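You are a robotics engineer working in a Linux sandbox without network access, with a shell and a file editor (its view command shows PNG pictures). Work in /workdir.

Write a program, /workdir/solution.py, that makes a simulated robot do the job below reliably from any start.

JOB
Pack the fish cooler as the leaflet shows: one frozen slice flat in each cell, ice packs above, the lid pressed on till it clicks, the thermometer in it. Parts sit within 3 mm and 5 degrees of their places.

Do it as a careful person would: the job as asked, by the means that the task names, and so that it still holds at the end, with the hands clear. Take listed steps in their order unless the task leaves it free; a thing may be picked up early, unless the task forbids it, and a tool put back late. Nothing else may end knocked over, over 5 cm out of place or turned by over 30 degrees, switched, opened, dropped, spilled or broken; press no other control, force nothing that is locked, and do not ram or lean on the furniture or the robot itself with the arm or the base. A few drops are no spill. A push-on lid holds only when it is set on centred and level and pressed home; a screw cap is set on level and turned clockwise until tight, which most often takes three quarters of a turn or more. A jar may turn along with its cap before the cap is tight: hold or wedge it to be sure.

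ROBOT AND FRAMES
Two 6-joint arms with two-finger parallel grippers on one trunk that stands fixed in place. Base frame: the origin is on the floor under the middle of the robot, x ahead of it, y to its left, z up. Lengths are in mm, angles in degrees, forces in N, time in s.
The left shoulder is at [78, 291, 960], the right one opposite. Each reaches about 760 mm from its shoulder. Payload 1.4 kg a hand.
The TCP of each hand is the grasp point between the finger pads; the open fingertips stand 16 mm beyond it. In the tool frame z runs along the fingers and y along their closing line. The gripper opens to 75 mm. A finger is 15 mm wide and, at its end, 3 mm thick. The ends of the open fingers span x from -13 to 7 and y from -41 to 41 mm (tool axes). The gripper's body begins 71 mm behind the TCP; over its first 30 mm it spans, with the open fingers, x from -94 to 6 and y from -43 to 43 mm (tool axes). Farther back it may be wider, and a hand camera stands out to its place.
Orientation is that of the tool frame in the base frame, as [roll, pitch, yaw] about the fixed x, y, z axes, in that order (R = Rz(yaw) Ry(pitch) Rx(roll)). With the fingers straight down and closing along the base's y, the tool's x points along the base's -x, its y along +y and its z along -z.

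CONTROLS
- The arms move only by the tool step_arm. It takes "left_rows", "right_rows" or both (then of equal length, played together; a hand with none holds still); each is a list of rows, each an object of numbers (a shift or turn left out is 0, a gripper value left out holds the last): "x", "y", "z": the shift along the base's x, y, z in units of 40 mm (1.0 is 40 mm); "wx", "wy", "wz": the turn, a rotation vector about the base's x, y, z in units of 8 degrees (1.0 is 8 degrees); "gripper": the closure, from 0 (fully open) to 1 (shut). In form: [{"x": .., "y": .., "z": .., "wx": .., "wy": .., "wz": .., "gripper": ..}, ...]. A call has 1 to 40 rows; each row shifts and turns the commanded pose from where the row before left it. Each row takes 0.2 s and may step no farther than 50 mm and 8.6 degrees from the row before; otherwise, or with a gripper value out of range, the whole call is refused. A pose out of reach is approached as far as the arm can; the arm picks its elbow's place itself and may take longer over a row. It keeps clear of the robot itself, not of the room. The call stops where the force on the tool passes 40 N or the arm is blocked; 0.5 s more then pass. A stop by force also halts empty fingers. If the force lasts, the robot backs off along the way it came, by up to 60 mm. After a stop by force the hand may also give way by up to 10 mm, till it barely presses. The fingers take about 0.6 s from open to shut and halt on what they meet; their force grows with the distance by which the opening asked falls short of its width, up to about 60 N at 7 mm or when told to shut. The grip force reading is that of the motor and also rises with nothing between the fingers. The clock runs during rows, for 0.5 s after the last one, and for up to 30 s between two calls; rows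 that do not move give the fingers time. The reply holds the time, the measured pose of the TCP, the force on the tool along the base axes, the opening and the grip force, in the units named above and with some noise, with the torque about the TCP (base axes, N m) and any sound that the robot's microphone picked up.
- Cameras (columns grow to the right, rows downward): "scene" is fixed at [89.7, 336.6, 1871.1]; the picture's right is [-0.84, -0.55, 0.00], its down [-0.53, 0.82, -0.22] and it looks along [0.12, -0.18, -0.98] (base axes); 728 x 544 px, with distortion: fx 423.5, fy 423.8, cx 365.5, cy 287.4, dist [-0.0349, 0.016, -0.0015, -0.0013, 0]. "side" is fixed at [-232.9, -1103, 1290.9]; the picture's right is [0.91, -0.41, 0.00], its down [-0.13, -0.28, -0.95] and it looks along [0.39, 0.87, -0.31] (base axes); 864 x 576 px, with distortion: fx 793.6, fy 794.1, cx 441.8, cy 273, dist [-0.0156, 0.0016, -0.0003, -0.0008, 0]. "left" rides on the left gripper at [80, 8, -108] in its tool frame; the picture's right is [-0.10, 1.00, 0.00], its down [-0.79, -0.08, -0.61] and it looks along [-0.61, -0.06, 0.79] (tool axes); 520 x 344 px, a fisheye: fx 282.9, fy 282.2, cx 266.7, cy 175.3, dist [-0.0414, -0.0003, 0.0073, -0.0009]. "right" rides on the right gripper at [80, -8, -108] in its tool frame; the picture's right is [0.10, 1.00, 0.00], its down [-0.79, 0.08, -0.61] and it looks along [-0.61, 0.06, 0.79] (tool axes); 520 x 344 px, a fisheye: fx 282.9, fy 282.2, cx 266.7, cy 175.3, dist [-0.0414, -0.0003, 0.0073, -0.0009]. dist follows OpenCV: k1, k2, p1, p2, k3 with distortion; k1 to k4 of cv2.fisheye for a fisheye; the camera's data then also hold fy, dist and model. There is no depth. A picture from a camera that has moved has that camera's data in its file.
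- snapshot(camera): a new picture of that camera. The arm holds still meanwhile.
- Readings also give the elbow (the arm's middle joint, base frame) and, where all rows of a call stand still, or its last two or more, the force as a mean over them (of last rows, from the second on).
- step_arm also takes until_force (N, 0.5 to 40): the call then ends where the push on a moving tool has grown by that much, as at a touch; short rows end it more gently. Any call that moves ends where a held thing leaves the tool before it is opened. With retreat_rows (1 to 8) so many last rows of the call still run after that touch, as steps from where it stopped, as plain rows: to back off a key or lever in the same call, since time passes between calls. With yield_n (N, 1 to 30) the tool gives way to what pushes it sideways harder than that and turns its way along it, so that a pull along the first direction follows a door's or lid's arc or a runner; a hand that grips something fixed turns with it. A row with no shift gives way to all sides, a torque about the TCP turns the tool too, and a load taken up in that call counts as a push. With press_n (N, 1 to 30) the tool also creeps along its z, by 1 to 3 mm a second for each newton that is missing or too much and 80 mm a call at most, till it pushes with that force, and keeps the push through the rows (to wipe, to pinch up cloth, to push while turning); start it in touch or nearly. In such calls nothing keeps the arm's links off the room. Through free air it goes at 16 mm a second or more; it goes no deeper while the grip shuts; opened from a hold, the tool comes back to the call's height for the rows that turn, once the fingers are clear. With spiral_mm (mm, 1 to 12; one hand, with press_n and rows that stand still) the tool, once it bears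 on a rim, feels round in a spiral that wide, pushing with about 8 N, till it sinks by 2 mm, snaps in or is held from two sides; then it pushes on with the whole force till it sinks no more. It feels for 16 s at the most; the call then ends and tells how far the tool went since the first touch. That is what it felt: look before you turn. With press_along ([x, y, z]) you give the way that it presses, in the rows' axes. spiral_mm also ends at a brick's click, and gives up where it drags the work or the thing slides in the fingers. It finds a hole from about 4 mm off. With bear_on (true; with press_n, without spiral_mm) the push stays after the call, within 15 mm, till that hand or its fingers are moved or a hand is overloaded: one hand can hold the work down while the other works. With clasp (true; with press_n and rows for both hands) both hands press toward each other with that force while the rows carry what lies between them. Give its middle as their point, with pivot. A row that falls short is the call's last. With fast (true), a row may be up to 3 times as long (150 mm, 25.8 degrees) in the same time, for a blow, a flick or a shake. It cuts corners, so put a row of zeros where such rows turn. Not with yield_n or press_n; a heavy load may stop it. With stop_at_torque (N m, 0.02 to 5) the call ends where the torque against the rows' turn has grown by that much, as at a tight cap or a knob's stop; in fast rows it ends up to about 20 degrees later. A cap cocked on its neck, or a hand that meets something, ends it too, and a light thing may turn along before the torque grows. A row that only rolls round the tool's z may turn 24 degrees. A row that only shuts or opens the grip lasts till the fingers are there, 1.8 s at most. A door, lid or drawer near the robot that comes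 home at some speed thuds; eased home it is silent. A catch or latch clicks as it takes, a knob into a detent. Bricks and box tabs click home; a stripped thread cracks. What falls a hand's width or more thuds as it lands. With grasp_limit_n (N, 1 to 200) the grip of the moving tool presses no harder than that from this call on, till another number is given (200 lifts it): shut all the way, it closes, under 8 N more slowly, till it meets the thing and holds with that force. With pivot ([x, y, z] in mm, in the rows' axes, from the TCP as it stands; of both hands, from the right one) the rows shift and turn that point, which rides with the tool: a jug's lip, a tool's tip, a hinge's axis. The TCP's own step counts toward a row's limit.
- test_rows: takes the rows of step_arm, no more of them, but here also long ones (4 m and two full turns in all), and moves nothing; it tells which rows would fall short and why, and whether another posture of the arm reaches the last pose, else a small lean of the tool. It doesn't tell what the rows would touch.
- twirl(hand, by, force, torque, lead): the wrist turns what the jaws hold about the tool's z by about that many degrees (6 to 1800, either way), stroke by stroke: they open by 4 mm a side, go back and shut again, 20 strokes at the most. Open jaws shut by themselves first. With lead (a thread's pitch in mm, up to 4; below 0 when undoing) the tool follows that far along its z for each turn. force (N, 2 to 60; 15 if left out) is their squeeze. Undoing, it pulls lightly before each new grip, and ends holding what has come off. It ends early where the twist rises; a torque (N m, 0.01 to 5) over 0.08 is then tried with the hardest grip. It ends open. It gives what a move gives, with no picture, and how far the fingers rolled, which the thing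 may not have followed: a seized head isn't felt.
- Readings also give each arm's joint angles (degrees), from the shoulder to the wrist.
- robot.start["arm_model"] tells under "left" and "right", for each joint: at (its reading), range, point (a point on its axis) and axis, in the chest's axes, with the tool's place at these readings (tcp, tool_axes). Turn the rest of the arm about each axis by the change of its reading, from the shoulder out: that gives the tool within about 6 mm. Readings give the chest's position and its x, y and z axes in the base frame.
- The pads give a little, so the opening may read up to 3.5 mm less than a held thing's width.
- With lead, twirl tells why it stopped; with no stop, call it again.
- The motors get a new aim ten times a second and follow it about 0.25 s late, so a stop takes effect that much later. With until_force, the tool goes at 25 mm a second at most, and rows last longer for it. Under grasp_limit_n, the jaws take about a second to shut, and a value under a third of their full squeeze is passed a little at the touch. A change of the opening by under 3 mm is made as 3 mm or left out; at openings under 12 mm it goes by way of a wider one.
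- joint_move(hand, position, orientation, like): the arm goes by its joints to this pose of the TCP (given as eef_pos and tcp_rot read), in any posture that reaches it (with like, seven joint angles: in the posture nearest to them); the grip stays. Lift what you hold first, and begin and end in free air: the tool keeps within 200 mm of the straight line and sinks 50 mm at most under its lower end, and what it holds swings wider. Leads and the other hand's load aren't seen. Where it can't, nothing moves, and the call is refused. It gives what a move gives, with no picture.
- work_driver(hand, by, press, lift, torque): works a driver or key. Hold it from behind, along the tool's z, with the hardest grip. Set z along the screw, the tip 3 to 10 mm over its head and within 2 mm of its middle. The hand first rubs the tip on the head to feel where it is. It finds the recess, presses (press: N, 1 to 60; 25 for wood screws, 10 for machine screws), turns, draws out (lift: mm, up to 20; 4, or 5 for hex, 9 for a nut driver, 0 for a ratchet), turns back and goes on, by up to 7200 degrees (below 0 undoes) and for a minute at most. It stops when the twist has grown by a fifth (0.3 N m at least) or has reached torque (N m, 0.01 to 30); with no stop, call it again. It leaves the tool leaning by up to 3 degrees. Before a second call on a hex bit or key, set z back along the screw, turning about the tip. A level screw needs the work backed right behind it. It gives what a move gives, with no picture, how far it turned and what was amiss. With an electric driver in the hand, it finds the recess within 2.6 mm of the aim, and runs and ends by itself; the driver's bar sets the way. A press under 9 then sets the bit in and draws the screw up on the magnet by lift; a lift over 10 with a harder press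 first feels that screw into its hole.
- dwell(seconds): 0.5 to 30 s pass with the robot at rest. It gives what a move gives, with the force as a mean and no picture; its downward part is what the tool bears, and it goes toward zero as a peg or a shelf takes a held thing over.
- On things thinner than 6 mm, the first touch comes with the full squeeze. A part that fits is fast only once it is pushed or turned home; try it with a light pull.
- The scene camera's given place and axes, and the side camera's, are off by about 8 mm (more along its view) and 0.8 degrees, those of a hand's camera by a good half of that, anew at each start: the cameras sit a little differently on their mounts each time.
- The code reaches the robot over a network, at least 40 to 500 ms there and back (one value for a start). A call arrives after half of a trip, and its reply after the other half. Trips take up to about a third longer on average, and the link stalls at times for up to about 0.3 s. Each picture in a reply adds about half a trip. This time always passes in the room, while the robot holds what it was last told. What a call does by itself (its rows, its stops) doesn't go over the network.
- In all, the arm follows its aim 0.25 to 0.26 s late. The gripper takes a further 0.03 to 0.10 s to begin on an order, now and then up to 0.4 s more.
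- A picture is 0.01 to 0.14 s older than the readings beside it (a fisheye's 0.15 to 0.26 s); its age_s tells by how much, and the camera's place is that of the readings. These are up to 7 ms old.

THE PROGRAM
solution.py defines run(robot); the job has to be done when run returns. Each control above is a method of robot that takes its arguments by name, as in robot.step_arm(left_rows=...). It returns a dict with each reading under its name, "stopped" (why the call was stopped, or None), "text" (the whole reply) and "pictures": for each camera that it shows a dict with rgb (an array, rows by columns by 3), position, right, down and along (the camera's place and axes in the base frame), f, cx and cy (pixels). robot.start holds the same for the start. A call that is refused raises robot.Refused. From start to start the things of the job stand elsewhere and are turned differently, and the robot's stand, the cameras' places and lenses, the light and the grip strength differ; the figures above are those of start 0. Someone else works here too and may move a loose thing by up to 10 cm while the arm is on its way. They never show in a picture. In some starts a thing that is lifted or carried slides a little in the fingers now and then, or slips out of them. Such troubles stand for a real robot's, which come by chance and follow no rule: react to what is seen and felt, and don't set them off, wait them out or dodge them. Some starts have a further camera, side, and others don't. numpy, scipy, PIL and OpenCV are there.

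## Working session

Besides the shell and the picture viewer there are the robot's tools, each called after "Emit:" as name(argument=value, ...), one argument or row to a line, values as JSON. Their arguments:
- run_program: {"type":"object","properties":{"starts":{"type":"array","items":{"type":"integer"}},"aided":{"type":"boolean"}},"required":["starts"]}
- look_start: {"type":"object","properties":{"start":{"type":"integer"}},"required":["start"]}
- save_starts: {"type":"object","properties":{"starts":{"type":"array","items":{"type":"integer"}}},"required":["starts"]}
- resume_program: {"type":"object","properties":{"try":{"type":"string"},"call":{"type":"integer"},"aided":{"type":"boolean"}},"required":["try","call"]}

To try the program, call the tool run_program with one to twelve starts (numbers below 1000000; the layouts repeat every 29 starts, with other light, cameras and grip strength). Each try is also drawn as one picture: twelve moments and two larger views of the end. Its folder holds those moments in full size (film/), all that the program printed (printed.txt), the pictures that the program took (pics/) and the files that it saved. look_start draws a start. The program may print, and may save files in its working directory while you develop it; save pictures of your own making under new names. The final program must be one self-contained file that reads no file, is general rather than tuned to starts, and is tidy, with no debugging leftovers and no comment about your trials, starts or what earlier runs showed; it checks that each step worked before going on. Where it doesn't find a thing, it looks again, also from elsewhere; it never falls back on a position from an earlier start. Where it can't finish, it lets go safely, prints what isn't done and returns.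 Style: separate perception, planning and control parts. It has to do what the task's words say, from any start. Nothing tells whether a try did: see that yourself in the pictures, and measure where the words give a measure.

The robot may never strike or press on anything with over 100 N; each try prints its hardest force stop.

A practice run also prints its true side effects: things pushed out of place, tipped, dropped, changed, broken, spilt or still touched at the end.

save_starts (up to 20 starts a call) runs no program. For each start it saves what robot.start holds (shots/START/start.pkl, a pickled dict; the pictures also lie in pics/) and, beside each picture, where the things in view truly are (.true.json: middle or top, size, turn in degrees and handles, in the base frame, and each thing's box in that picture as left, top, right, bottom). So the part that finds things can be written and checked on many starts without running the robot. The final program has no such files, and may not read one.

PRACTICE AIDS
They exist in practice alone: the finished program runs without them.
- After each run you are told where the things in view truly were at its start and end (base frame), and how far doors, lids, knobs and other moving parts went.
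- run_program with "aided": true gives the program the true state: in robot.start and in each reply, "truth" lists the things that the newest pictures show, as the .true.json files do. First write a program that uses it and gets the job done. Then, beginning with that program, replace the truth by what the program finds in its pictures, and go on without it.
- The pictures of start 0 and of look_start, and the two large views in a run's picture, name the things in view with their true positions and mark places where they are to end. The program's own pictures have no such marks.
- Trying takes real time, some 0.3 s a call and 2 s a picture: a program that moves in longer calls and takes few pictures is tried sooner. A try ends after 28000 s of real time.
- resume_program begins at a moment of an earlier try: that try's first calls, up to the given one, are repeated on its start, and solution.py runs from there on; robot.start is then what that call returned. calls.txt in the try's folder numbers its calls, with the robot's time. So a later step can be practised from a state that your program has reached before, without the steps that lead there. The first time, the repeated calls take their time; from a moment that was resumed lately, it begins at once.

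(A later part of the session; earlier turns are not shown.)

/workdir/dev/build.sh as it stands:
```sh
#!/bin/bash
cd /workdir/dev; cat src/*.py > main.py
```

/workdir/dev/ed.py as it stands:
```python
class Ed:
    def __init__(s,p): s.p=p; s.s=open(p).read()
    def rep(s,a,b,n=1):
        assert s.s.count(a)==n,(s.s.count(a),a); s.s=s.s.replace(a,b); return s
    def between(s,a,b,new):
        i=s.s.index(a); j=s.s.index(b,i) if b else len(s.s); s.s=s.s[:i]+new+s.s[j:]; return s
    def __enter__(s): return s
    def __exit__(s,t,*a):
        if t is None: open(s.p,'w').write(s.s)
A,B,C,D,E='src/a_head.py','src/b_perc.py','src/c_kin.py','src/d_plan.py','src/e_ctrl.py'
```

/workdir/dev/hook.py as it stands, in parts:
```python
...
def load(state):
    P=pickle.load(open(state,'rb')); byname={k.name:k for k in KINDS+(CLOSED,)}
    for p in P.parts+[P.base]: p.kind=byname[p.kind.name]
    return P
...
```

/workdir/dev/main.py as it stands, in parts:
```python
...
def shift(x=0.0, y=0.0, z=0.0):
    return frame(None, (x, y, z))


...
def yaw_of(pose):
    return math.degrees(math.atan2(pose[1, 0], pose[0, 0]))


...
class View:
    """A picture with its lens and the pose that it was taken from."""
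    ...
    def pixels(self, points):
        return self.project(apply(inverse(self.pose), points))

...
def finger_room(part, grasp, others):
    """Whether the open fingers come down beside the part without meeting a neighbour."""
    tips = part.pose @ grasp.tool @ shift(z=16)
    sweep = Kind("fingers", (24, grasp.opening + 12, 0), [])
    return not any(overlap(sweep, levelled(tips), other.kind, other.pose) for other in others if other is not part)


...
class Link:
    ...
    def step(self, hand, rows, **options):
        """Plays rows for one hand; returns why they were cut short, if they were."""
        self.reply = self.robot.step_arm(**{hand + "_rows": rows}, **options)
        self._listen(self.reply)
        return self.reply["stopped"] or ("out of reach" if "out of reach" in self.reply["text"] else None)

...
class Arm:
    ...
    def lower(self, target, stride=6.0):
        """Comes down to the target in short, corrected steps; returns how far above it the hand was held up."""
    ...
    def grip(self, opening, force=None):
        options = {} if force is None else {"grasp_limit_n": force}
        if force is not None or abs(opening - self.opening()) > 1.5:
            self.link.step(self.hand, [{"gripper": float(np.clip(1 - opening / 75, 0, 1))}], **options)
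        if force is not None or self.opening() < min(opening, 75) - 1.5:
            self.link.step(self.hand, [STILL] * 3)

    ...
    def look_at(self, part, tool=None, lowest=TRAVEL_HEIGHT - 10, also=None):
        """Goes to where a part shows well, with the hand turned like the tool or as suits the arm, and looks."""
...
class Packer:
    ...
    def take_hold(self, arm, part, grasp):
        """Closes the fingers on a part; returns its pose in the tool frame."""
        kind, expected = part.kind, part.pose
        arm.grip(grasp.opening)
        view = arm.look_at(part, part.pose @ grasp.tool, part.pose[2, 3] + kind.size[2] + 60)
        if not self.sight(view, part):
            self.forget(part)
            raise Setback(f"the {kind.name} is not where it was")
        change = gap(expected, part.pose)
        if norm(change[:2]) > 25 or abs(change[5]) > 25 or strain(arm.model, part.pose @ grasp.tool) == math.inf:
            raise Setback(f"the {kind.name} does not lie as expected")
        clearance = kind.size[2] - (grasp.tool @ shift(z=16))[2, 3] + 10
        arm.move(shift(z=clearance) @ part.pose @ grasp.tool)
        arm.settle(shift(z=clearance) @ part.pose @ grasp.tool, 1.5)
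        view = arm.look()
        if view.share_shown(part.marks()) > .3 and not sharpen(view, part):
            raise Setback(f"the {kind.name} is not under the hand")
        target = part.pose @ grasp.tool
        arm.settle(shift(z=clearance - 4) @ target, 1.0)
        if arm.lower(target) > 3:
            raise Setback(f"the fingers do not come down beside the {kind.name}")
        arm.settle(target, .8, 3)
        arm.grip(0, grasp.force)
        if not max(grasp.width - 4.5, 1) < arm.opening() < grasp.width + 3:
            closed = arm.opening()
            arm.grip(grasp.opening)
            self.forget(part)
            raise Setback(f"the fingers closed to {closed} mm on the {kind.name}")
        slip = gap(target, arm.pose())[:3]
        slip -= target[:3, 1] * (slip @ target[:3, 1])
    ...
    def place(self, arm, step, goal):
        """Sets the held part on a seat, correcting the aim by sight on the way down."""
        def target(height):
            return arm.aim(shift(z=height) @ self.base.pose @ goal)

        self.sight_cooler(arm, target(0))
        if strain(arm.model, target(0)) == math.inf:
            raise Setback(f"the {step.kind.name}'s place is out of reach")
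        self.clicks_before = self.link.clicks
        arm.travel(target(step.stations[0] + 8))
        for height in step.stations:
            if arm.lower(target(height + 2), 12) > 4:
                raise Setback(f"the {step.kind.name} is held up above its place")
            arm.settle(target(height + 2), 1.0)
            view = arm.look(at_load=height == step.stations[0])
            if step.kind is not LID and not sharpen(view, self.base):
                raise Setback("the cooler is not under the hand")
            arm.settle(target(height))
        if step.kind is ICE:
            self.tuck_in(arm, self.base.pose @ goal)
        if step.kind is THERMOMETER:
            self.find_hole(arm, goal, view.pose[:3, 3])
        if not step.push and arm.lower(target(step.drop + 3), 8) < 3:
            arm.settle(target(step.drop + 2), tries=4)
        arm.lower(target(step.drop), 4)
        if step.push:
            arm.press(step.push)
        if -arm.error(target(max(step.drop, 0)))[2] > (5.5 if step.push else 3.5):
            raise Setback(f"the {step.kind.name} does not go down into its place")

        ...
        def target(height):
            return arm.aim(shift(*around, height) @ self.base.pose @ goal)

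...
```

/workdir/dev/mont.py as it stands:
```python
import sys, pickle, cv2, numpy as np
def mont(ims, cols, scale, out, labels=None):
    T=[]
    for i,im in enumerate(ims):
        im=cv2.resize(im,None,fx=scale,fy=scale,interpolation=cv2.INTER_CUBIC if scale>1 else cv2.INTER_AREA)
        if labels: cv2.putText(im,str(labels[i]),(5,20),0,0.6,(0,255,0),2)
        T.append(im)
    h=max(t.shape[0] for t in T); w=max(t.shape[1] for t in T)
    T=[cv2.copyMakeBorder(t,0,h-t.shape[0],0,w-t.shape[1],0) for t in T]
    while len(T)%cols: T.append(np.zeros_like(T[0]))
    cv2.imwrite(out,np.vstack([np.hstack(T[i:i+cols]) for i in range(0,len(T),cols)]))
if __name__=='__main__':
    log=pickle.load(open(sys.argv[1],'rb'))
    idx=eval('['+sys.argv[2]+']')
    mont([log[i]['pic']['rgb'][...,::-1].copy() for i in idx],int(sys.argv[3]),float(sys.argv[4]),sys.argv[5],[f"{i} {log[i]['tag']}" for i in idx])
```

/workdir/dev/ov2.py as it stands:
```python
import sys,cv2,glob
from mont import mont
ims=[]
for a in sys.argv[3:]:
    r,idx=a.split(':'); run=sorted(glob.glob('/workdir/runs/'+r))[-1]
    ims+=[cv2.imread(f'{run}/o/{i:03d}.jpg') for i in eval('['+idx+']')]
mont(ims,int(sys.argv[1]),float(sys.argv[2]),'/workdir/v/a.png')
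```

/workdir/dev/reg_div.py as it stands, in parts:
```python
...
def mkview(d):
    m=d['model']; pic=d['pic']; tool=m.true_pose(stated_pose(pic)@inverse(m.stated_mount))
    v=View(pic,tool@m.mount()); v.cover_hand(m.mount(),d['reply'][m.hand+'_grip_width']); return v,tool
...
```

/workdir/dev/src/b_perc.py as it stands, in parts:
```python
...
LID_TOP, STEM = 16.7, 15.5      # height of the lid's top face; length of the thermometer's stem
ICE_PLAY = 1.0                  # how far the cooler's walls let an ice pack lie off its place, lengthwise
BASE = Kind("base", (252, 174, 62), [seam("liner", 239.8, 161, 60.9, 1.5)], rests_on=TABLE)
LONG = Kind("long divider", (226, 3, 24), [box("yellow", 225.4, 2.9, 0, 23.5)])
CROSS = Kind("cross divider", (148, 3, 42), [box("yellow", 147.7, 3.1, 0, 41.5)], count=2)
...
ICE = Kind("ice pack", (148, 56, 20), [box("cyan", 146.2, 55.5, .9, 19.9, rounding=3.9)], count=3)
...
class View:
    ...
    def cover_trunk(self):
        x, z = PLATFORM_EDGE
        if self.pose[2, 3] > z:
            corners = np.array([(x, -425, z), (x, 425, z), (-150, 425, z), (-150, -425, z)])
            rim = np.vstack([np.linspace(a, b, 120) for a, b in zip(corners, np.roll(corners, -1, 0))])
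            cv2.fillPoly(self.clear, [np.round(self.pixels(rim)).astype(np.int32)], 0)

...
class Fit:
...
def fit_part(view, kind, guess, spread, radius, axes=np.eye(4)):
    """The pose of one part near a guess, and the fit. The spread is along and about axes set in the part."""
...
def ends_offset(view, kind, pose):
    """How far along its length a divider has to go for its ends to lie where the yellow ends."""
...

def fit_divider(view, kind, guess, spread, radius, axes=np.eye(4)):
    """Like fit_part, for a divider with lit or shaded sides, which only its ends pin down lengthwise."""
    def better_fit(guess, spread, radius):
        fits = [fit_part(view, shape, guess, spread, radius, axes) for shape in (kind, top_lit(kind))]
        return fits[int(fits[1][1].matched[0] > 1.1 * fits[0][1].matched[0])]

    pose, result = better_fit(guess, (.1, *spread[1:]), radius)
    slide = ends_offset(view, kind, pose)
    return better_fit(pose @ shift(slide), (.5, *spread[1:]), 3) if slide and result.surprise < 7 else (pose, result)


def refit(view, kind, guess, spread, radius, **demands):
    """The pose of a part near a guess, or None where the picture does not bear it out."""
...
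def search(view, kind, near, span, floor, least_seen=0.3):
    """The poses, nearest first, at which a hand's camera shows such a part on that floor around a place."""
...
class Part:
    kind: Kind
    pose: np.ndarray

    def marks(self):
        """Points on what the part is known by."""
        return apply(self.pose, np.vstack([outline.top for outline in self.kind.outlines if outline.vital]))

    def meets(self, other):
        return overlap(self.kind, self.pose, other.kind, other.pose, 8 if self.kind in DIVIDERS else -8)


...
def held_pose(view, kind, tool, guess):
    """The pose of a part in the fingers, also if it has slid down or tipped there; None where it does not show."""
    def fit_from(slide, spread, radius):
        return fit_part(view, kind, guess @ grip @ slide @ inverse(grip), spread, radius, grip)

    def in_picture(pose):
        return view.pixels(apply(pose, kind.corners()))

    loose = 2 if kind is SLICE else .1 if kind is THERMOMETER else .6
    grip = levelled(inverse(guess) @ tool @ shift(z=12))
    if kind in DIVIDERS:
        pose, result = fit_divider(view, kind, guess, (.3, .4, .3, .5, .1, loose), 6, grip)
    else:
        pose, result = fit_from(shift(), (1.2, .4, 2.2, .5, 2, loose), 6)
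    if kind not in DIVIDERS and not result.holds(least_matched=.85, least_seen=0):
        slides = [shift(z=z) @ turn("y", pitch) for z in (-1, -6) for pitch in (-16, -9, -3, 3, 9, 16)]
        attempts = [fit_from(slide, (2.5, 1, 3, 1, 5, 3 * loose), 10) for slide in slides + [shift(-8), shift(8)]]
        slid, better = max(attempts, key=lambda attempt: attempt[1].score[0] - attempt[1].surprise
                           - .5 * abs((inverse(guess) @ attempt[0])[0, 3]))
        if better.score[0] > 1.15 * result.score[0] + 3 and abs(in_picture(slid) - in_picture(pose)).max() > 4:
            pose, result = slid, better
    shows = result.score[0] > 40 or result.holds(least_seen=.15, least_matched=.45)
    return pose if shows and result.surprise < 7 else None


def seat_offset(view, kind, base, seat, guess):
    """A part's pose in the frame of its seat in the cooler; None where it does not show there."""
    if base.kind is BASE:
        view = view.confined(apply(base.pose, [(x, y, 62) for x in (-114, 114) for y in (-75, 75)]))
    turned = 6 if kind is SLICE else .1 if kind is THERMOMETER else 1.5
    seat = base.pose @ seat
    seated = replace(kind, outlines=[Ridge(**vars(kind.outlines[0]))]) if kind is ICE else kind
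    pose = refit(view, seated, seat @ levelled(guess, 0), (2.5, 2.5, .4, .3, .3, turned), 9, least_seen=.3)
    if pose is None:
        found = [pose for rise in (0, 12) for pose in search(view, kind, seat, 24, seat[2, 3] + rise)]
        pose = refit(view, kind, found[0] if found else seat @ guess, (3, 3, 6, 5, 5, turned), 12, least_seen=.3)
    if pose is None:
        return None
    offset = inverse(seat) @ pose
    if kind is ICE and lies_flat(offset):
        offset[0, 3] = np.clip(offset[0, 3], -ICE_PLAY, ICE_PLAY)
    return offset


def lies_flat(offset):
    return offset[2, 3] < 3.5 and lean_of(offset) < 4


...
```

```bash
cd /workdir/dev; python3 - <<'EOF'
from ed import *
with Ed(B) as e:
    e.rep('''def fit_divider(view, kind, guess, spread, radius, axes=np.eye(4)):
    """Like fit_part, for a divider with lit or shaded sides, which only its ends pin down lengthwise."""''',
'''def fit_divider(view, kind, guess, spread, radius, axes=np.eye(4), least_slide=0.0):
    """Like fit_part, for a divider with lit or shaded sides, which only its ends pin down lengthwise."""''')
    e.rep('''    slide = ends_offset(view, kind, pose)
    return better_fit(pose @ shift(slide), (.5, *spread[1:]), 3) if slide and result.surprise < 7 else (pose, result)
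''','''    slide = ends_offset(view, kind, pose)
    if abs(slide) > least_slide and result.surprise < 7:
        return better_fit(pose @ shift(slide), (.5, *spread[1:]), 3)
    return pose, result
''')
    e.rep('''        pose, result = fit_divider(view, kind, guess, (.3, .4, .3, .5, .1, loose), 6, grip)
''','''        # Only one end shows, and a small shift of it may as well come from harmless tipping.
        pose, result = fit_divider(view, kind, guess, (.3, .4, .3, .5, .1, loose), 6, grip, .035 * kind.size[0])
''')
    e.rep('''ICE_PLAY = 1.0                  # how far the cooler's walls let an ice pack lie off its place, lengthwise''',
'''WALL_PLAY = 1.0                 # how far the cooler's walls let a divider or an ice pack lie off lengthwise''')
    e.rep('''    if kind is ICE and lies_flat(offset):
        offset[0, 3] = np.clip(offset[0, 3], -ICE_PLAY, ICE_PLAY)''','''    if kind in (LONG, CROSS, ICE) and lies_flat(offset):
        offset[0, 3] = np.clip(offset[0, 3], -WALL_PLAY, WALL_PLAY)''')
    e.rep('''    kind: Kind
    pose: np.ndarray

    def marks''','''    kind: Kind
    pose: np.ndarray
    cramped: bool = False       # whether something unforeseen lies close beside it

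    def marks''')
with Ed(E) as e:
    e.rep('''        arm.grip(grasp.opening)
        view = arm.look_at(part, part.pose @ grasp.tool''','''        narrow = part.cramped or not finger_room(part, grasp, self.parts)
        arm.grip(grasp.width + 7 if narrow else grasp.opening)
        view = arm.look_at(part, part.pose @ grasp.tool''')
    e.rep('''        if arm.lower(target) > 3:
            raise''','''        if arm.lower(target) > 3:
            part.cramped = not narrow
            raise''')
    e.rep('''        arm.lower(target(step.drop), 4)
        if step.push:
''','''        if arm.lower(target(step.drop), 4) < 12 and step.push:
''')
EOF
./build.sh; grep -v "  p \|settle\|refit\|lower\|grip\|load\|cal " ../runs/025_start73/log.txt | grep -n "PARTS\|SETBACK\|MOVE\|look_round\|overhead" | cut -c1-250 | tail -32; python3 ov2.py 2 .9 025_start73:0,1
```

```text
247:[845/1300s] PIC 150 left look_round
248:[847/1303s] PIC 151 left look_round
249:[850/1311s] PIC 152 right look_round
250:[852/1315s] PIC 153 right look_round
251:[852/1315s] MOVE ice pack right tilt 22 cost 8.8 (458.8 -109.8 775.4 y0.4 l0.0) -> (-76.7 0.0 36.0 y-90.0 l0.0) seat 0
253:[855/1320s] SETBACK the ice pack is not where it was
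255:[858/1324s] PIC 155 right look_round
256:[861/1332s] PIC 156 scene overhead_views
257:[864/1340s] PIC 157 scene overhead_views
258:[866/1344s] PIC 158 left look_round
259:[868/1348s] PIC 159 left look_round
260:[870/1352s] PIC 160 left look_round
261:[872/1355s] PIC 161 left look_round
262:[874/1358s] PIC 162 left look_round
263:[876/1362s] PIC 163 left look_round
264:[879/1370s] PIC 164 right look_round
265:[881/1374s] PIC 165 right look_round
266:[881/1374s] MOVE ice pack left tilt 38 cost 8.8 (459.2 -109.8 775.5 y0.4 l0.0) -> (-76.7 0.0 36.0 y-90.0 l0.0) seat 0
268:[885/1386s] SETBACK the ice pack is not where it was
270:[888/1395s] PIC 167 right look_round
271:[891/1402s] PIC 168 scene overhead_views
272:[894/1411s] PIC 169 scene overhead_views
273:[897/1416s] PIC 170 left look_round
274:[899/1420s] PIC 171 left look_round
275:[901/1424s] PIC 172 left look_round
276:[903/1428s] PIC 173 left look_round
277:[905/1431s] PIC 174 left look_round
278:[907/1434s] PIC 175 left look_round
279:[910/1443s] PIC 176 right look_round
280:[912/1446s] PIC 177 right look_round
281:[912/1446s] MOVE ice pack right tilt 38 cost 8.8 (458.8 -110.2 775.4 y0.4 l0.0) -> (-76.7 0.0 36.0 y-90.0 l0.0) seat 0
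283:[915/1452s] SETBACK the ice pack is not where it was
```

View /workdir/v/a.png

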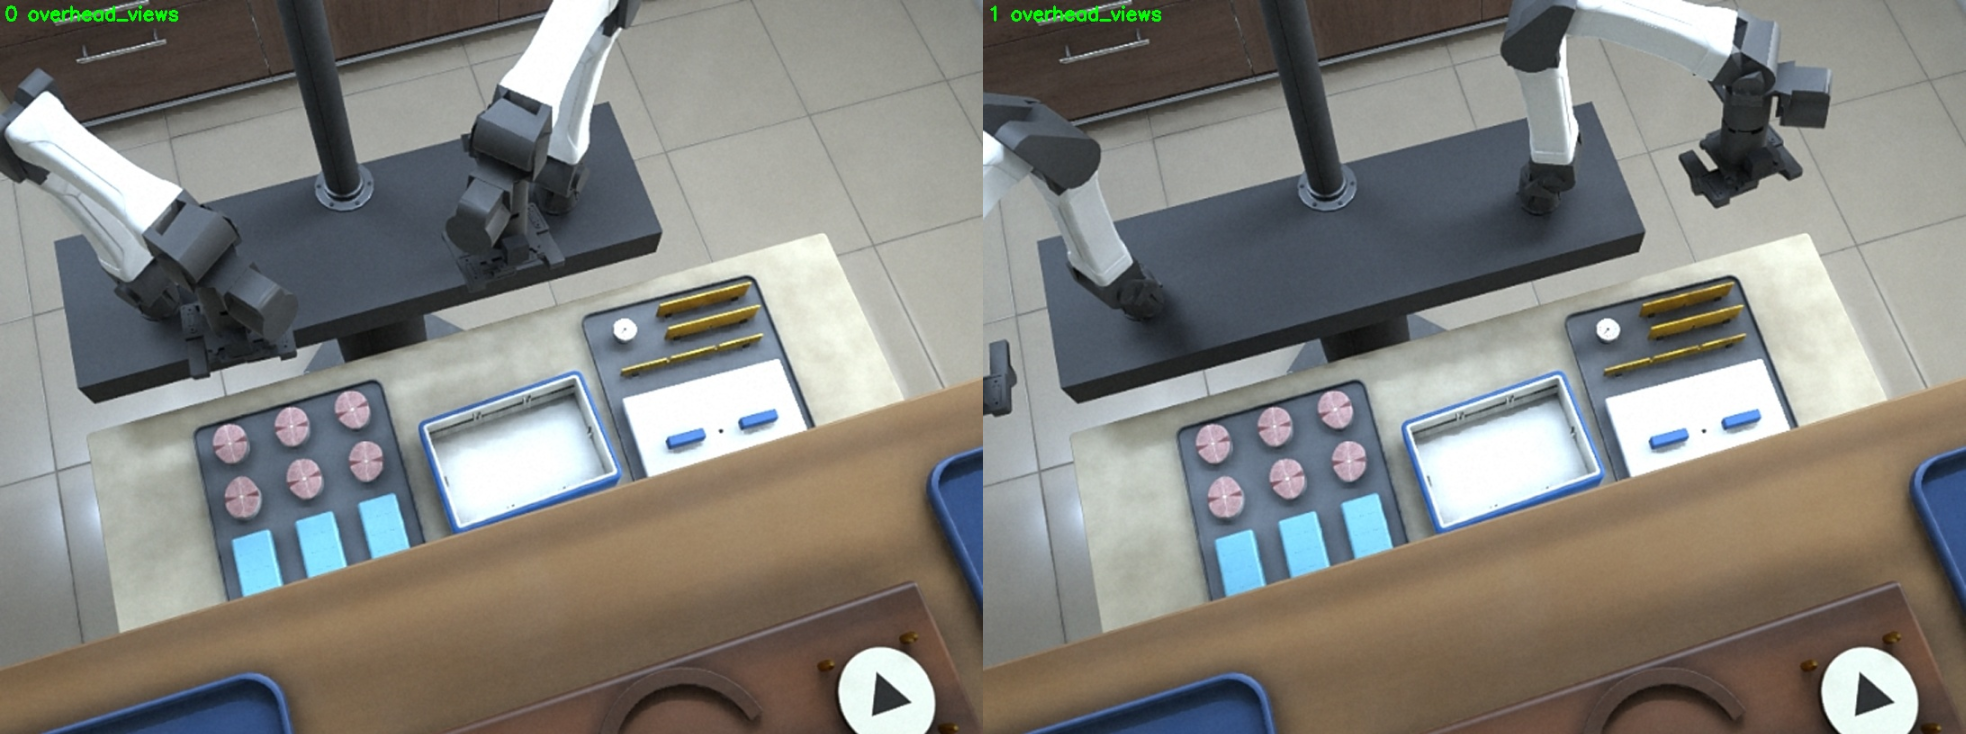

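Emit:
save_starts(
  starts=[100,101,102,103,104,105,106,107,108,109,110,111,112,113,114,115,116,117,118,119],
)

```text
shots/100: start.pkl, pics/000_scene.true.json, pics/000_right.true.json, pics/000_left.true.json, pics/000_side.true.json
shots/101: start.pkl, pics/000_scene.true.json, pics/000_right.true.json, pics/000_left.true.json, pics/000_side.true.json
shots/102: start.pkl, pics/000_scene.true.json, pics/000_right.true.json, pics/000_left.true.json, pics/000_side.true.json
shots/103: start.pkl, pics/000_scene.true.json, pics/000_right.true.json, pics/000_left.true.json, pics/000_side.true.json
shots/104: start.pkl, pics/000_scene.true.json, pics/000_right.true.json, pics/000_left.true.json, pics/000_side.true.json
shots/105: start.pkl, pics/000_scene.true.json, pics/000_right.true.json, pics/000_left.true.json, pics/000_side.true.json
shots/106: start.pkl, pics/000_scene.true.json, pics/000_right.true.json, pics/000_left.true.json, pics/000_side.true.json
shots/107: start.pkl, pics/000_scene.true.json, pics/000_right.true.json, pics/000_left.true.json, pics/000_side.true.json
shots/108: start.pkl, pics/000_scene.true.json, pics/000_right.true.json, pics/000_left.true.json, pics/000_side.true.json
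shots/109: start.pkl, pics/000_scene.true.json, pics/000_right.true.json, pics/000_left.true.json, pics/000_side.true.json
shots/110: start.pkl, pics/000_scene.true.json, pics/000_right.true.json, pics/000_left.true.json, pics/000_side.true.json
shots/111: start.pkl, pics/000_scene.true.json, pics/000_right.true.json, pics/000_left.true.json, pics/000_side.true.json
shots/112: start.pkl, pics/000_scene.true.json, pics/000_right.true.json, pics/000_left.true.json, pics/000_side.true.json
shots/113: start.pkl, pics/000_scene.true.json, pics/000_right.true.json, pics/000_left.true.json, pics/000_side.true.json
shots/114: start.pkl, pics/000_scene.true.json, pics/000_right.true.json, pics/000_left.true.json, pics/000_side.true.json
shots/115: start.pkl, pics/000_scene.true.json, pics/000_right.true.json, pics/000_left.true.json, pics/000_side.true.json
shots/116: start.pkl, pics/000_scene.true.json, pics/000_right.true.json, pics/000_left.true.json, pics/000_side.true.json
shots/117: start.pkl, pics/000_scene.true.json, pics/000_right.true.json, pics/000_left.true.json, pics/000_side.true.json
shots/118: start.pkl, pics/000_scene.true.json, pics/000_right.true.json, pics/000_left.true.json, pics/000_side.true.json
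shots/119: start.pkl, pics/000_scene.true.json, pics/000_right.true.json, pics/000_left.true.json, pics/000_side.true.json
```

```bash
cd /workdir/dev; cat reg_survey.py; cat mont.py; grep -n "PARTS" ../runs/025_start73/log.txt | cut -c1-400
```

```text
"""survey regression: python3 reg_survey.py [runs|starts]"""
import sys,pickle,glob,json,os
from multiprocessing import Pool
from main import *
def truths(tr,kind):
    return [level(t['centre'][0],t['centre'][1],t['centre'][2]-kind.size[2]/2,t['yaw']+(90 if kind in(SLICE,ICE) else 0)) for t in tr if kind.name in t['name']]
def job(a):
    s,run=a
    st=pickle.load(open(f'../shots/{s}/start.pkl','rb')); tr=json.load(open(f'../shots/{s}/pics/000_scene.true.json'))['things']
    views=[View(st['pictures']['scene'])]
    if run:
        for i in (0,1): views.append(View(pickle.load(open(f'{run}/raw/{i:03d}.pkl','rb'))['pic']))
    parts=survey(views); out=[]
    b=[p for p in parts if p.kind is BASE]; off=b[0].pose[:2,3]-truths(tr,BASE)[0][:2,3] if b else np.zeros(2)
    for kind in KINDS:
        T=truths(tr,kind); P=[p for p in parts if p.kind is kind]
        for p in P:
            d=[norm(p.pose[:2,3]-off-t[:2,3]) for t in T]
            if not d or min(d)>14: out.append('FALSE %s %s d%.0f'%(kind.name[:4],p.pose[:2,3].round(),min(d,default=-1)))
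        for t in T:
            if not any(norm(p.pose[:2,3]-off-t[:2,3])<=14 for p in P): out.append('miss '+kind.name[:4])
    return f"{s} {run and run[8:]} {out}"
if __name__=='__main__':
    if sys.argv[1]=='runs':
        seen={}
        for r in sorted(glob.glob('../runs/0*_start*')):
            if os.path.exists(r+'/raw/001.pkl') and 'overhead' in ''.join(open(r+'/log.txt').readlines()[:2]) and os.path.exists('../shots/'+r.split('start')[1]): seen[int(r.split('start')[1])]=r
        jobs=sorted(seen.items())
    else: jobs=[(s,None) for s in range(40)]
    with Pool(2) as p:
        for o in p.imap(job,jobs): print(o,flush=True)
import sys, pickle, cv2, numpy as np
def mont(ims, cols, scale, out, labels=None):
    T=[]
    for i,im in enumerate(ims):
        im=cv2.resize(im,None,fx=scale,fy=scale,interpolation=cv2.INTER_CUBIC if scale>1 else cv2.INTER_AREA)
        if labels: cv2.putText(im,str(labels[i]),(5,20),0,0.6,(0,255,0),2)
        T.append(im)
    h=max(t.shape[0] for t in T); w=max(t.shape[1] for t in T)
    T=[cv2.copyMakeBorder(t,0,h-t.shape[0],0,w-t.shape[1],0) for t in T]
    while len(T)%cols: T.append(np.zeros_like(T[0]))
    cv2.imwrite(out,np.vstack([np.hstack(T[i:i+cols]) for i in range(0,len(T),cols)]))
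if __name__=='__main__':
    log=pickle.load(open(sys.argv[1],'rb'))
    idx=eval('['+sys.argv[2]+']')
    mont([log[i]['pic']['rgb'][...,::-1].copy() for i in idx],int(sys.argv[3]),float(sys.argv[4]),sys.argv[5],[f"{i} {log[i]['tag']}" for i in idx])
3:[6/14s] PARTS bas[407 114  93] lid[453 412  89] lon[324 417  89] cro[285 462  89] cro[245 460  89] ice[ 436 -147   91] sli[ 268 -195   -5] sli[ 351 -194    6] sli[ 267 -102    8] sli[ 352 -287  176] sli[ 268 -287    3] sli[ 350 -102   -8] the[262 326  70]
```

Emit:
save_starts(
  starts=[120,121,122,123,124,125,126,127,128,129,130,131,132,133,134,135,136,137,138,139],
)

```text
shots/120: start.pkl, pics/000_scene.true.json, pics/000_right.true.json, pics/000_left.true.json, pics/000_side.true.json
shots/121: start.pkl, pics/000_scene.true.json, pics/000_right.true.json, pics/000_left.true.json, pics/000_side.true.json
shots/122: start.pkl, pics/000_scene.true.json, pics/000_right.true.json, pics/000_left.true.json, pics/000_side.true.json
shots/123: start.pkl, pics/000_scene.true.json, pics/000_right.true.json, pics/000_left.true.json, pics/000_side.true.json
shots/124: start.pkl, pics/000_scene.true.json, pics/000_right.true.json, pics/000_left.true.json, pics/000_side.true.json
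shots/125: start.pkl, pics/000_scene.true.json, pics/000_right.true.json, pics/000_left.true.json, pics/000_side.true.json
shots/126: start.pkl, pics/000_scene.true.json, pics/000_right.true.json, pics/000_left.true.json, pics/000_side.true.json
shots/127: start.pkl, pics/000_scene.true.json, pics/000_right.true.json, pics/000_left.true.json, pics/000_side.true.json
shots/128: start.pkl, pics/000_scene.true.json, pics/000_right.true.json, pics/000_left.true.json, pics/000_side.true.json
shots/129: start.pkl, pics/000_scene.true.json, pics/000_right.true.json, pics/000_left.true.json, pics/000_side.true.json
shots/130: start.pkl, pics/000_scene.true.json, pics/000_right.true.json, pics/000_left.true.json, pics/000_side.true.json
shots/131: start.pkl, pics/000_scene.true.json, pics/000_right.true.json, pics/000_left.true.json, pics/000_side.true.json
shots/132: start.pkl, pics/000_scene.true.json, pics/000_right.true.json, pics/000_left.true.json, pics/000_side.true.json
shots/133: start.pkl, pics/000_scene.true.json, pics/000_right.true.json, pics/000_left.true.json, pics/000_side.true.json
shots/134: start.pkl, pics/000_scene.true.json, pics/000_right.true.json, pics/000_left.true.json, pics/000_side.true.json
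shots/135: start.pkl, pics/000_scene.true.json, pics/000_right.true.json, pics/000_left.true.json, pics/000_side.true.json
shots/136: start.pkl, pics/000_scene.true.json, pics/000_right.true.json, pics/000_left.true.json, pics/000_side.true.json
shots/137: start.pkl, pics/000_scene.true.json, pics/000_right.true.json, pics/000_left.true.json, pics/000_side.true.json
shots/138: start.pkl, pics/000_scene.true.json, pics/000_right.true.json, pics/000_left.true.json, pics/000_side.true.json
shots/139: start.pkl, pics/000_scene.true.json, pics/000_right.true.json, pics/000_left.true.json, pics/000_side.true.json
```

Emit:
save_starts(
  starts=[140,141,142,143,144,145,146,147,148,149,150,151,152,153,154,155,156,157,158,73],
)

```text
shots/140: start.pkl, pics/000_scene.true.json, pics/000_right.true.json, pics/000_left.true.json, pics/000_side.true.json
shots/141: start.pkl, pics/000_scene.true.json, pics/000_right.true.json, pics/000_left.true.json, pics/000_side.true.json
shots/142: start.pkl, pics/000_scene.true.json, pics/000_right.true.json, pics/000_left.true.json, pics/000_side.true.json
shots/143: start.pkl, pics/000_scene.true.json, pics/000_right.true.json, pics/000_left.true.json, pics/000_side.true.json
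shots/144: start.pkl, pics/000_scene.true.json, pics/000_right.true.json, pics/000_left.true.json, pics/000_side.true.json
shots/145: start.pkl, pics/000_scene.true.json, pics/000_right.true.json, pics/000_left.true.json, pics/000_side.true.json
shots/146: start.pkl, pics/000_scene.true.json, pics/000_right.true.json, pics/000_left.true.json, pics/000_side.true.json
shots/147: start.pkl, pics/000_scene.true.json, pics/000_right.true.json, pics/000_left.true.json, pics/000_side.true.json
shots/148: start.pkl, pics/000_scene.true.json, pics/000_right.true.json, pics/000_left.true.json, pics/000_side.true.json
shots/149: start.pkl, pics/000_scene.true.json, pics/000_right.true.json, pics/000_left.true.json, pics/000_side.true.json
shots/150: start.pkl, pics/000_scene.true.json, pics/000_right.true.json, pics/000_left.true.json, pics/000_side.true.json
shots/151: start.pkl, pics/000_scene.true.json, pics/000_right.true.json, pics/000_left.true.json, pics/000_side.true.json
shots/152: start.pkl, pics/000_scene.true.json, pics/000_right.true.json, pics/000_left.true.json, pics/000_side.true.json
shots/153: start.pkl, pics/000_scene.true.json, pics/000_right.true.json, pics/000_left.true.json, pics/000_side.true.json
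shots/154: start.pkl, pics/000_scene.true.json, pics/000_right.true.json, pics/000_left.true.json, pics/000_side.true.json
shots/155: start.pkl, pics/000_scene.true.json, pics/000_right.true.json, pics/000_left.true.json, pics/000_side.true.json
shots/156: start.pkl, pics/000_scene.true.json, pics/000_right.true.json, pics/000_left.true.json, pics/000_side.true.json
shots/157: start.pkl, pics/000_scene.true.json, pics/000_right.true.json, pics/000_left.true.json, pics/000_side.true.json
shots/158: start.pkl, pics/000_scene.true.json, pics/000_right.true.json, pics/000_left.true.json, pics/000_side.true.json
shots/73: start.pkl, pics/000_scene.true.json, pics/000_right.true.json, pics/000_left.true.json, pics/000_side.true.json
```

```bash
cd /workdir/dev; cat > sc1.py <<'EOF'
import sys,pickle,glob,json
from main import *
from mont import mont
S=[int(a) for a in sys.argv[1:]] or list(range(100,159))+[73]
ims=[];L=[]
for s in S:
    st=pickle.load(open(f'../shots/{s}/start.pkl','rb')); p=st['pictures']['scene']; v=View(p)
    # crop around the work area
    u=v.pixels(np.array([(x,y,740) for x in(180,700) for y in(-420,700)])); lo=np.clip(u.min(0),0,None).astype(int); hi=u.max(0).astype(int)
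    im=p['rgb'][lo[1]:hi[1],lo[0]:hi[0],::-1]; k=min(240/im.shape[1],170/im.shape[0]); ims.append(cv2.resize(im,None,fx=k,fy=k,interpolation=cv2.INTER_AREA)); L.append(s)
mont(ims,8,1,'/workdir/v/a.png',L)
EOF
python3 sc1.py
```

```text
(no output)
```

View /workdir/v/a.png

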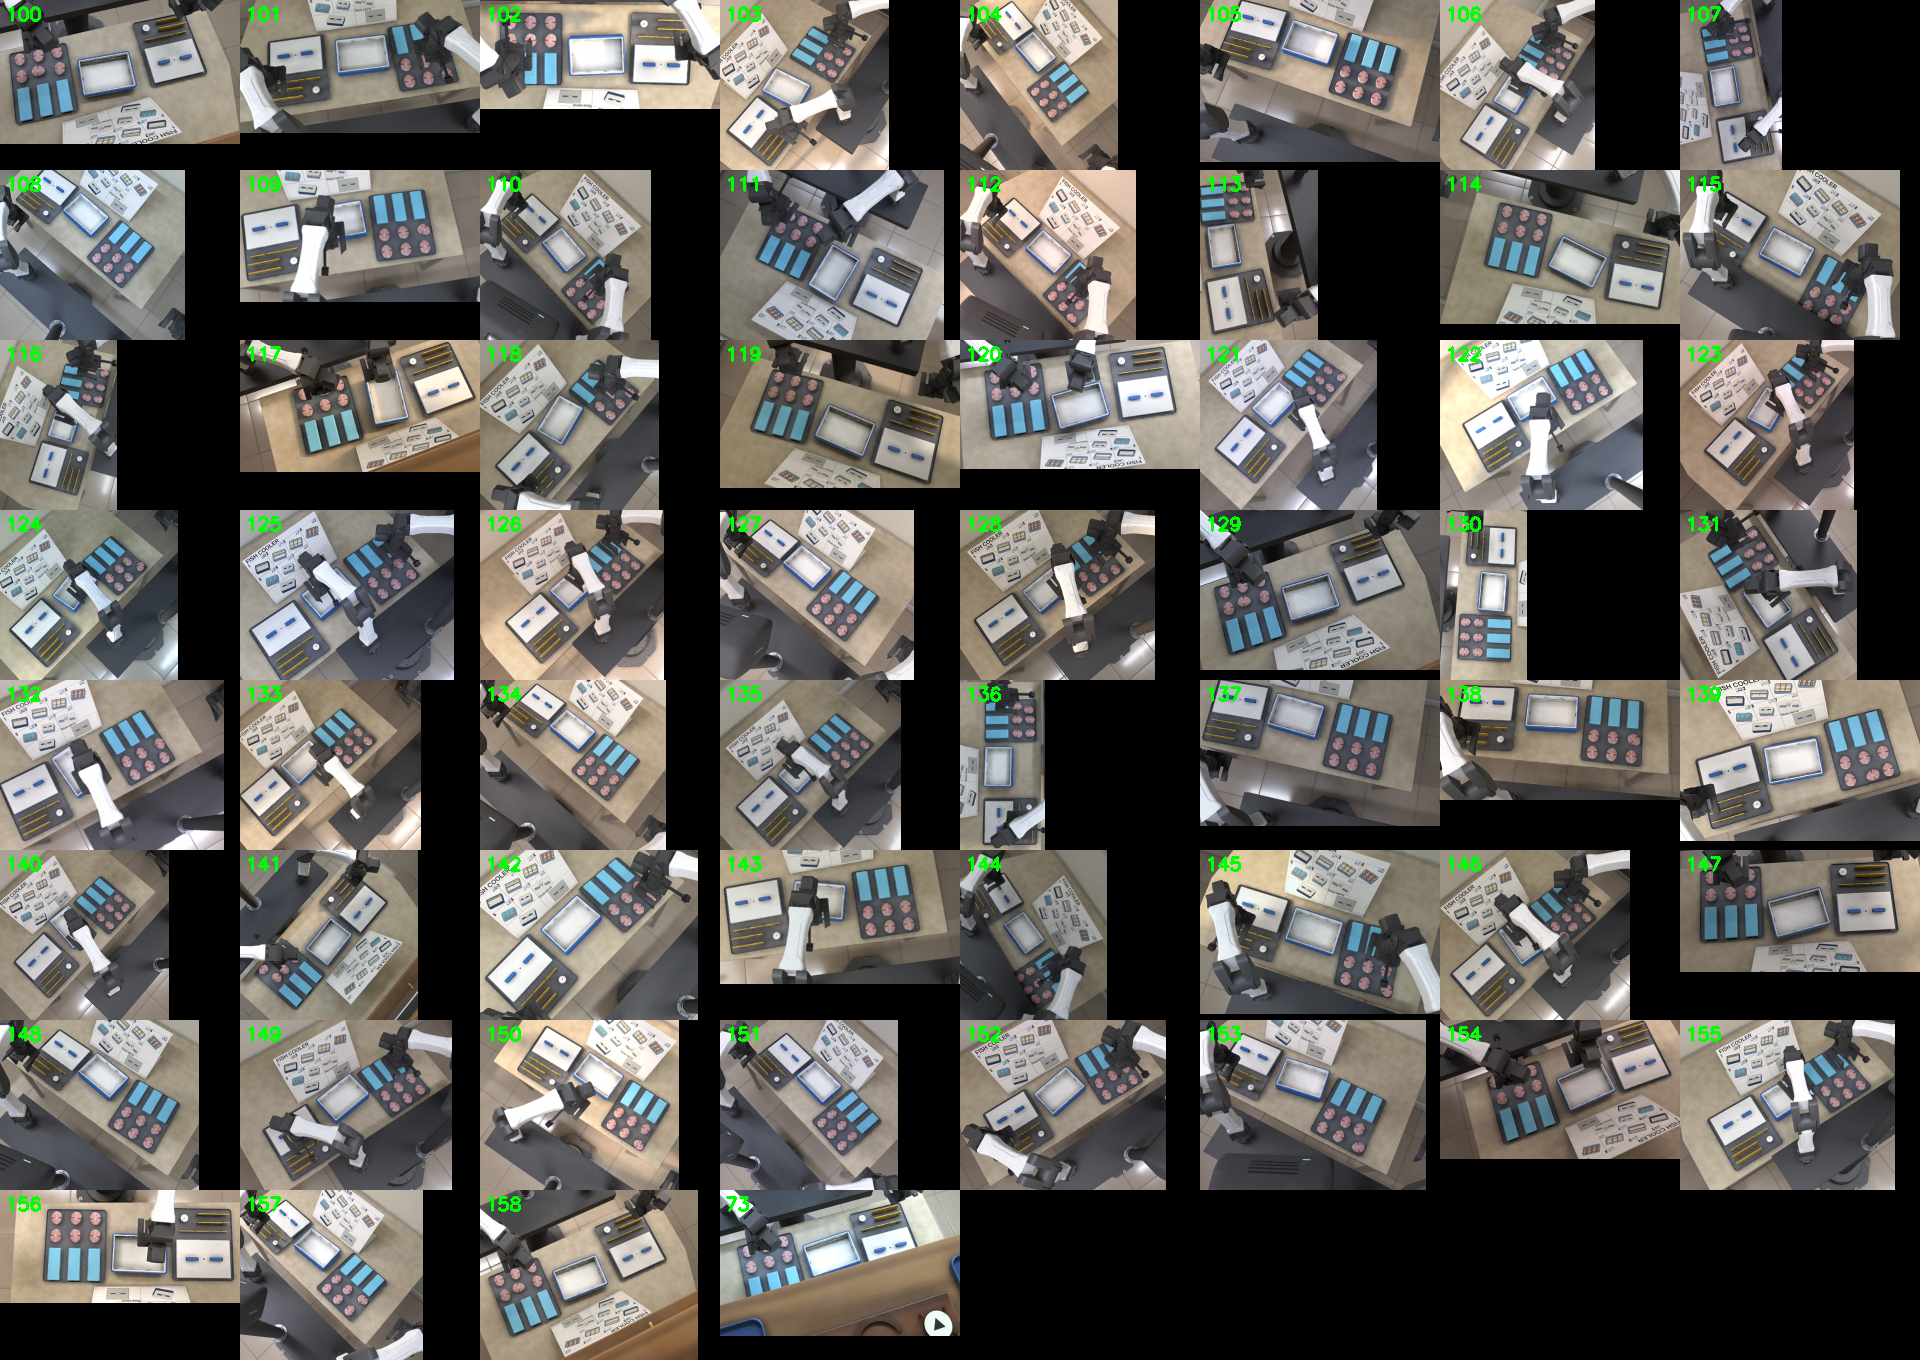

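```bash
cd /workdir/dev; cat > y4.py <<'EOF'
import sys,pickle,glob,re
from reg_div import *
run='../runs/025_start73'
N=[int(m[1]) for l in open(run+'/log.txt') for m in [re.search(r'PIC (\d+) \w+ look_round',l)] if m]
for n in eval(sys.argv[1]):
    d=pickle.load(open(f'{run}/raw/{n:03d}.pkl','rb')); v,tool=mkview(d); v.cover_trunk()
    print(n,[ (t['centre']) for t in d['truth'] if 'ice' in t['name'].split()])
    for floor in (744,760,776,792,806):
        for p in search(v,ICE,shift(480,-190),150,floor,.5):
            q,r=fit_part(v,ICE,p,(1,1,30,.4,.4,1),3); _,r0=fit_part(v,ICE,p,(.1,)*6,2)
            print('   ',floor,p[:3,3],'%.0f'%yaw_of(p),r0.matched,r0.in_view,r0.total,'->',q[:3,3],r.matched,r.in_view)
EOF
python3 y4.py '[152,153,155]' | head -40; python3 ov2.py 3 .8 025_start73:152,153,155
```

```text
152 [[479.0, -78.0, 754.0], [479.0, -170.0, 754.0], [479.0, -262.0, 754.0]]
    744 [ 480.9 -191.4  743.2] 1 [102.] [102.] [102.] -> [ 481.  -191.4  743.1] [102.] [102.]
    744 [480.2 -99.4 743.7] 1 [102.] [102.] [102.] -> [480.2 -99.3 743.7] [102.] [102.]
    744 [ 481.4 -283.3  743.3] 1 [61.] [61.] [102.] -> [ 481.5 -283.4  743.2] [61.] [61.]
    760 [ 464.1 -190.   758.7] 1 [81.] [101.] [102.] -> [ 464.3 -190.1  758.2] [81.] [101.]
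    760 [ 462.3 -278.8  759.9] 1 [42.] [58.] [102.] -> [ 462.2 -278.9  759.8] [42.] [58.]
    776 [ 444.1 -274.1  775.8] 1 [39.] [55.] [102.] -> [ 444.  -274.2  775.7] [39.] [55.]
    792 [ 425.8 -269.2  791.8] 1 [36.] [51.] [102.] -> [ 425.8 -269.4  791.7] [36.] [51.]
153 [[479.0, -78.0, 754.0], [479.0, -170.0, 754.0], [479.0, -262.0, 754.0]]
    744 [ 523.6 -148.5  743.8] -89 [54.] [83.] [102.] -> [ 523.7 -148.5  743.8] [54.] [83.]
    744 [ 477.8 -103.4  743.9] 0 [68.] [68.] [102.] -> [ 477.8 -103.4  743.8] [68.] [68.]
    760 [ 468.3 -106.6  759.6] 0 [48.] [66.] [102.] -> [ 468.3 -106.6  759.5] [48.] [66.]
    776 [ 458.8 -109.8  775.4] 0 [46.] [62.] [102.] -> [ 458.8 -109.9  775.3] [46.] [62.]
    792 [ 449.  -113.2  791.7] 0 [43.] [59.] [102.] -> [ 449.  -113.2  791.6] [43.] [59.]
    806 [ 440.7 -116.   805.6] 0 [40.] [56.] [102.] -> [ 440.7 -116.   805.5] [40.] [56.]
155 [[479.0, -78.0, 754.0], [479.0, -170.0, 754.0], [479.0, -262.0, 754.0]]
    744 [ 479.8 -195.3  742.5] 1 [95.] [95.] [102.] -> [ 480.  -195.2  741.9] [95.] [95.]
    744 [ 478.7 -103.4  742.7] 0 [98.] [102.] [102.] -> [ 478.9 -103.3  742.4] [97.] [102.]
    744 [ 480.9 -287.2  742.2] 0 [92.] [92.] [102.] -> [ 481.1 -287.2  741.8] [92.] [92.]
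```

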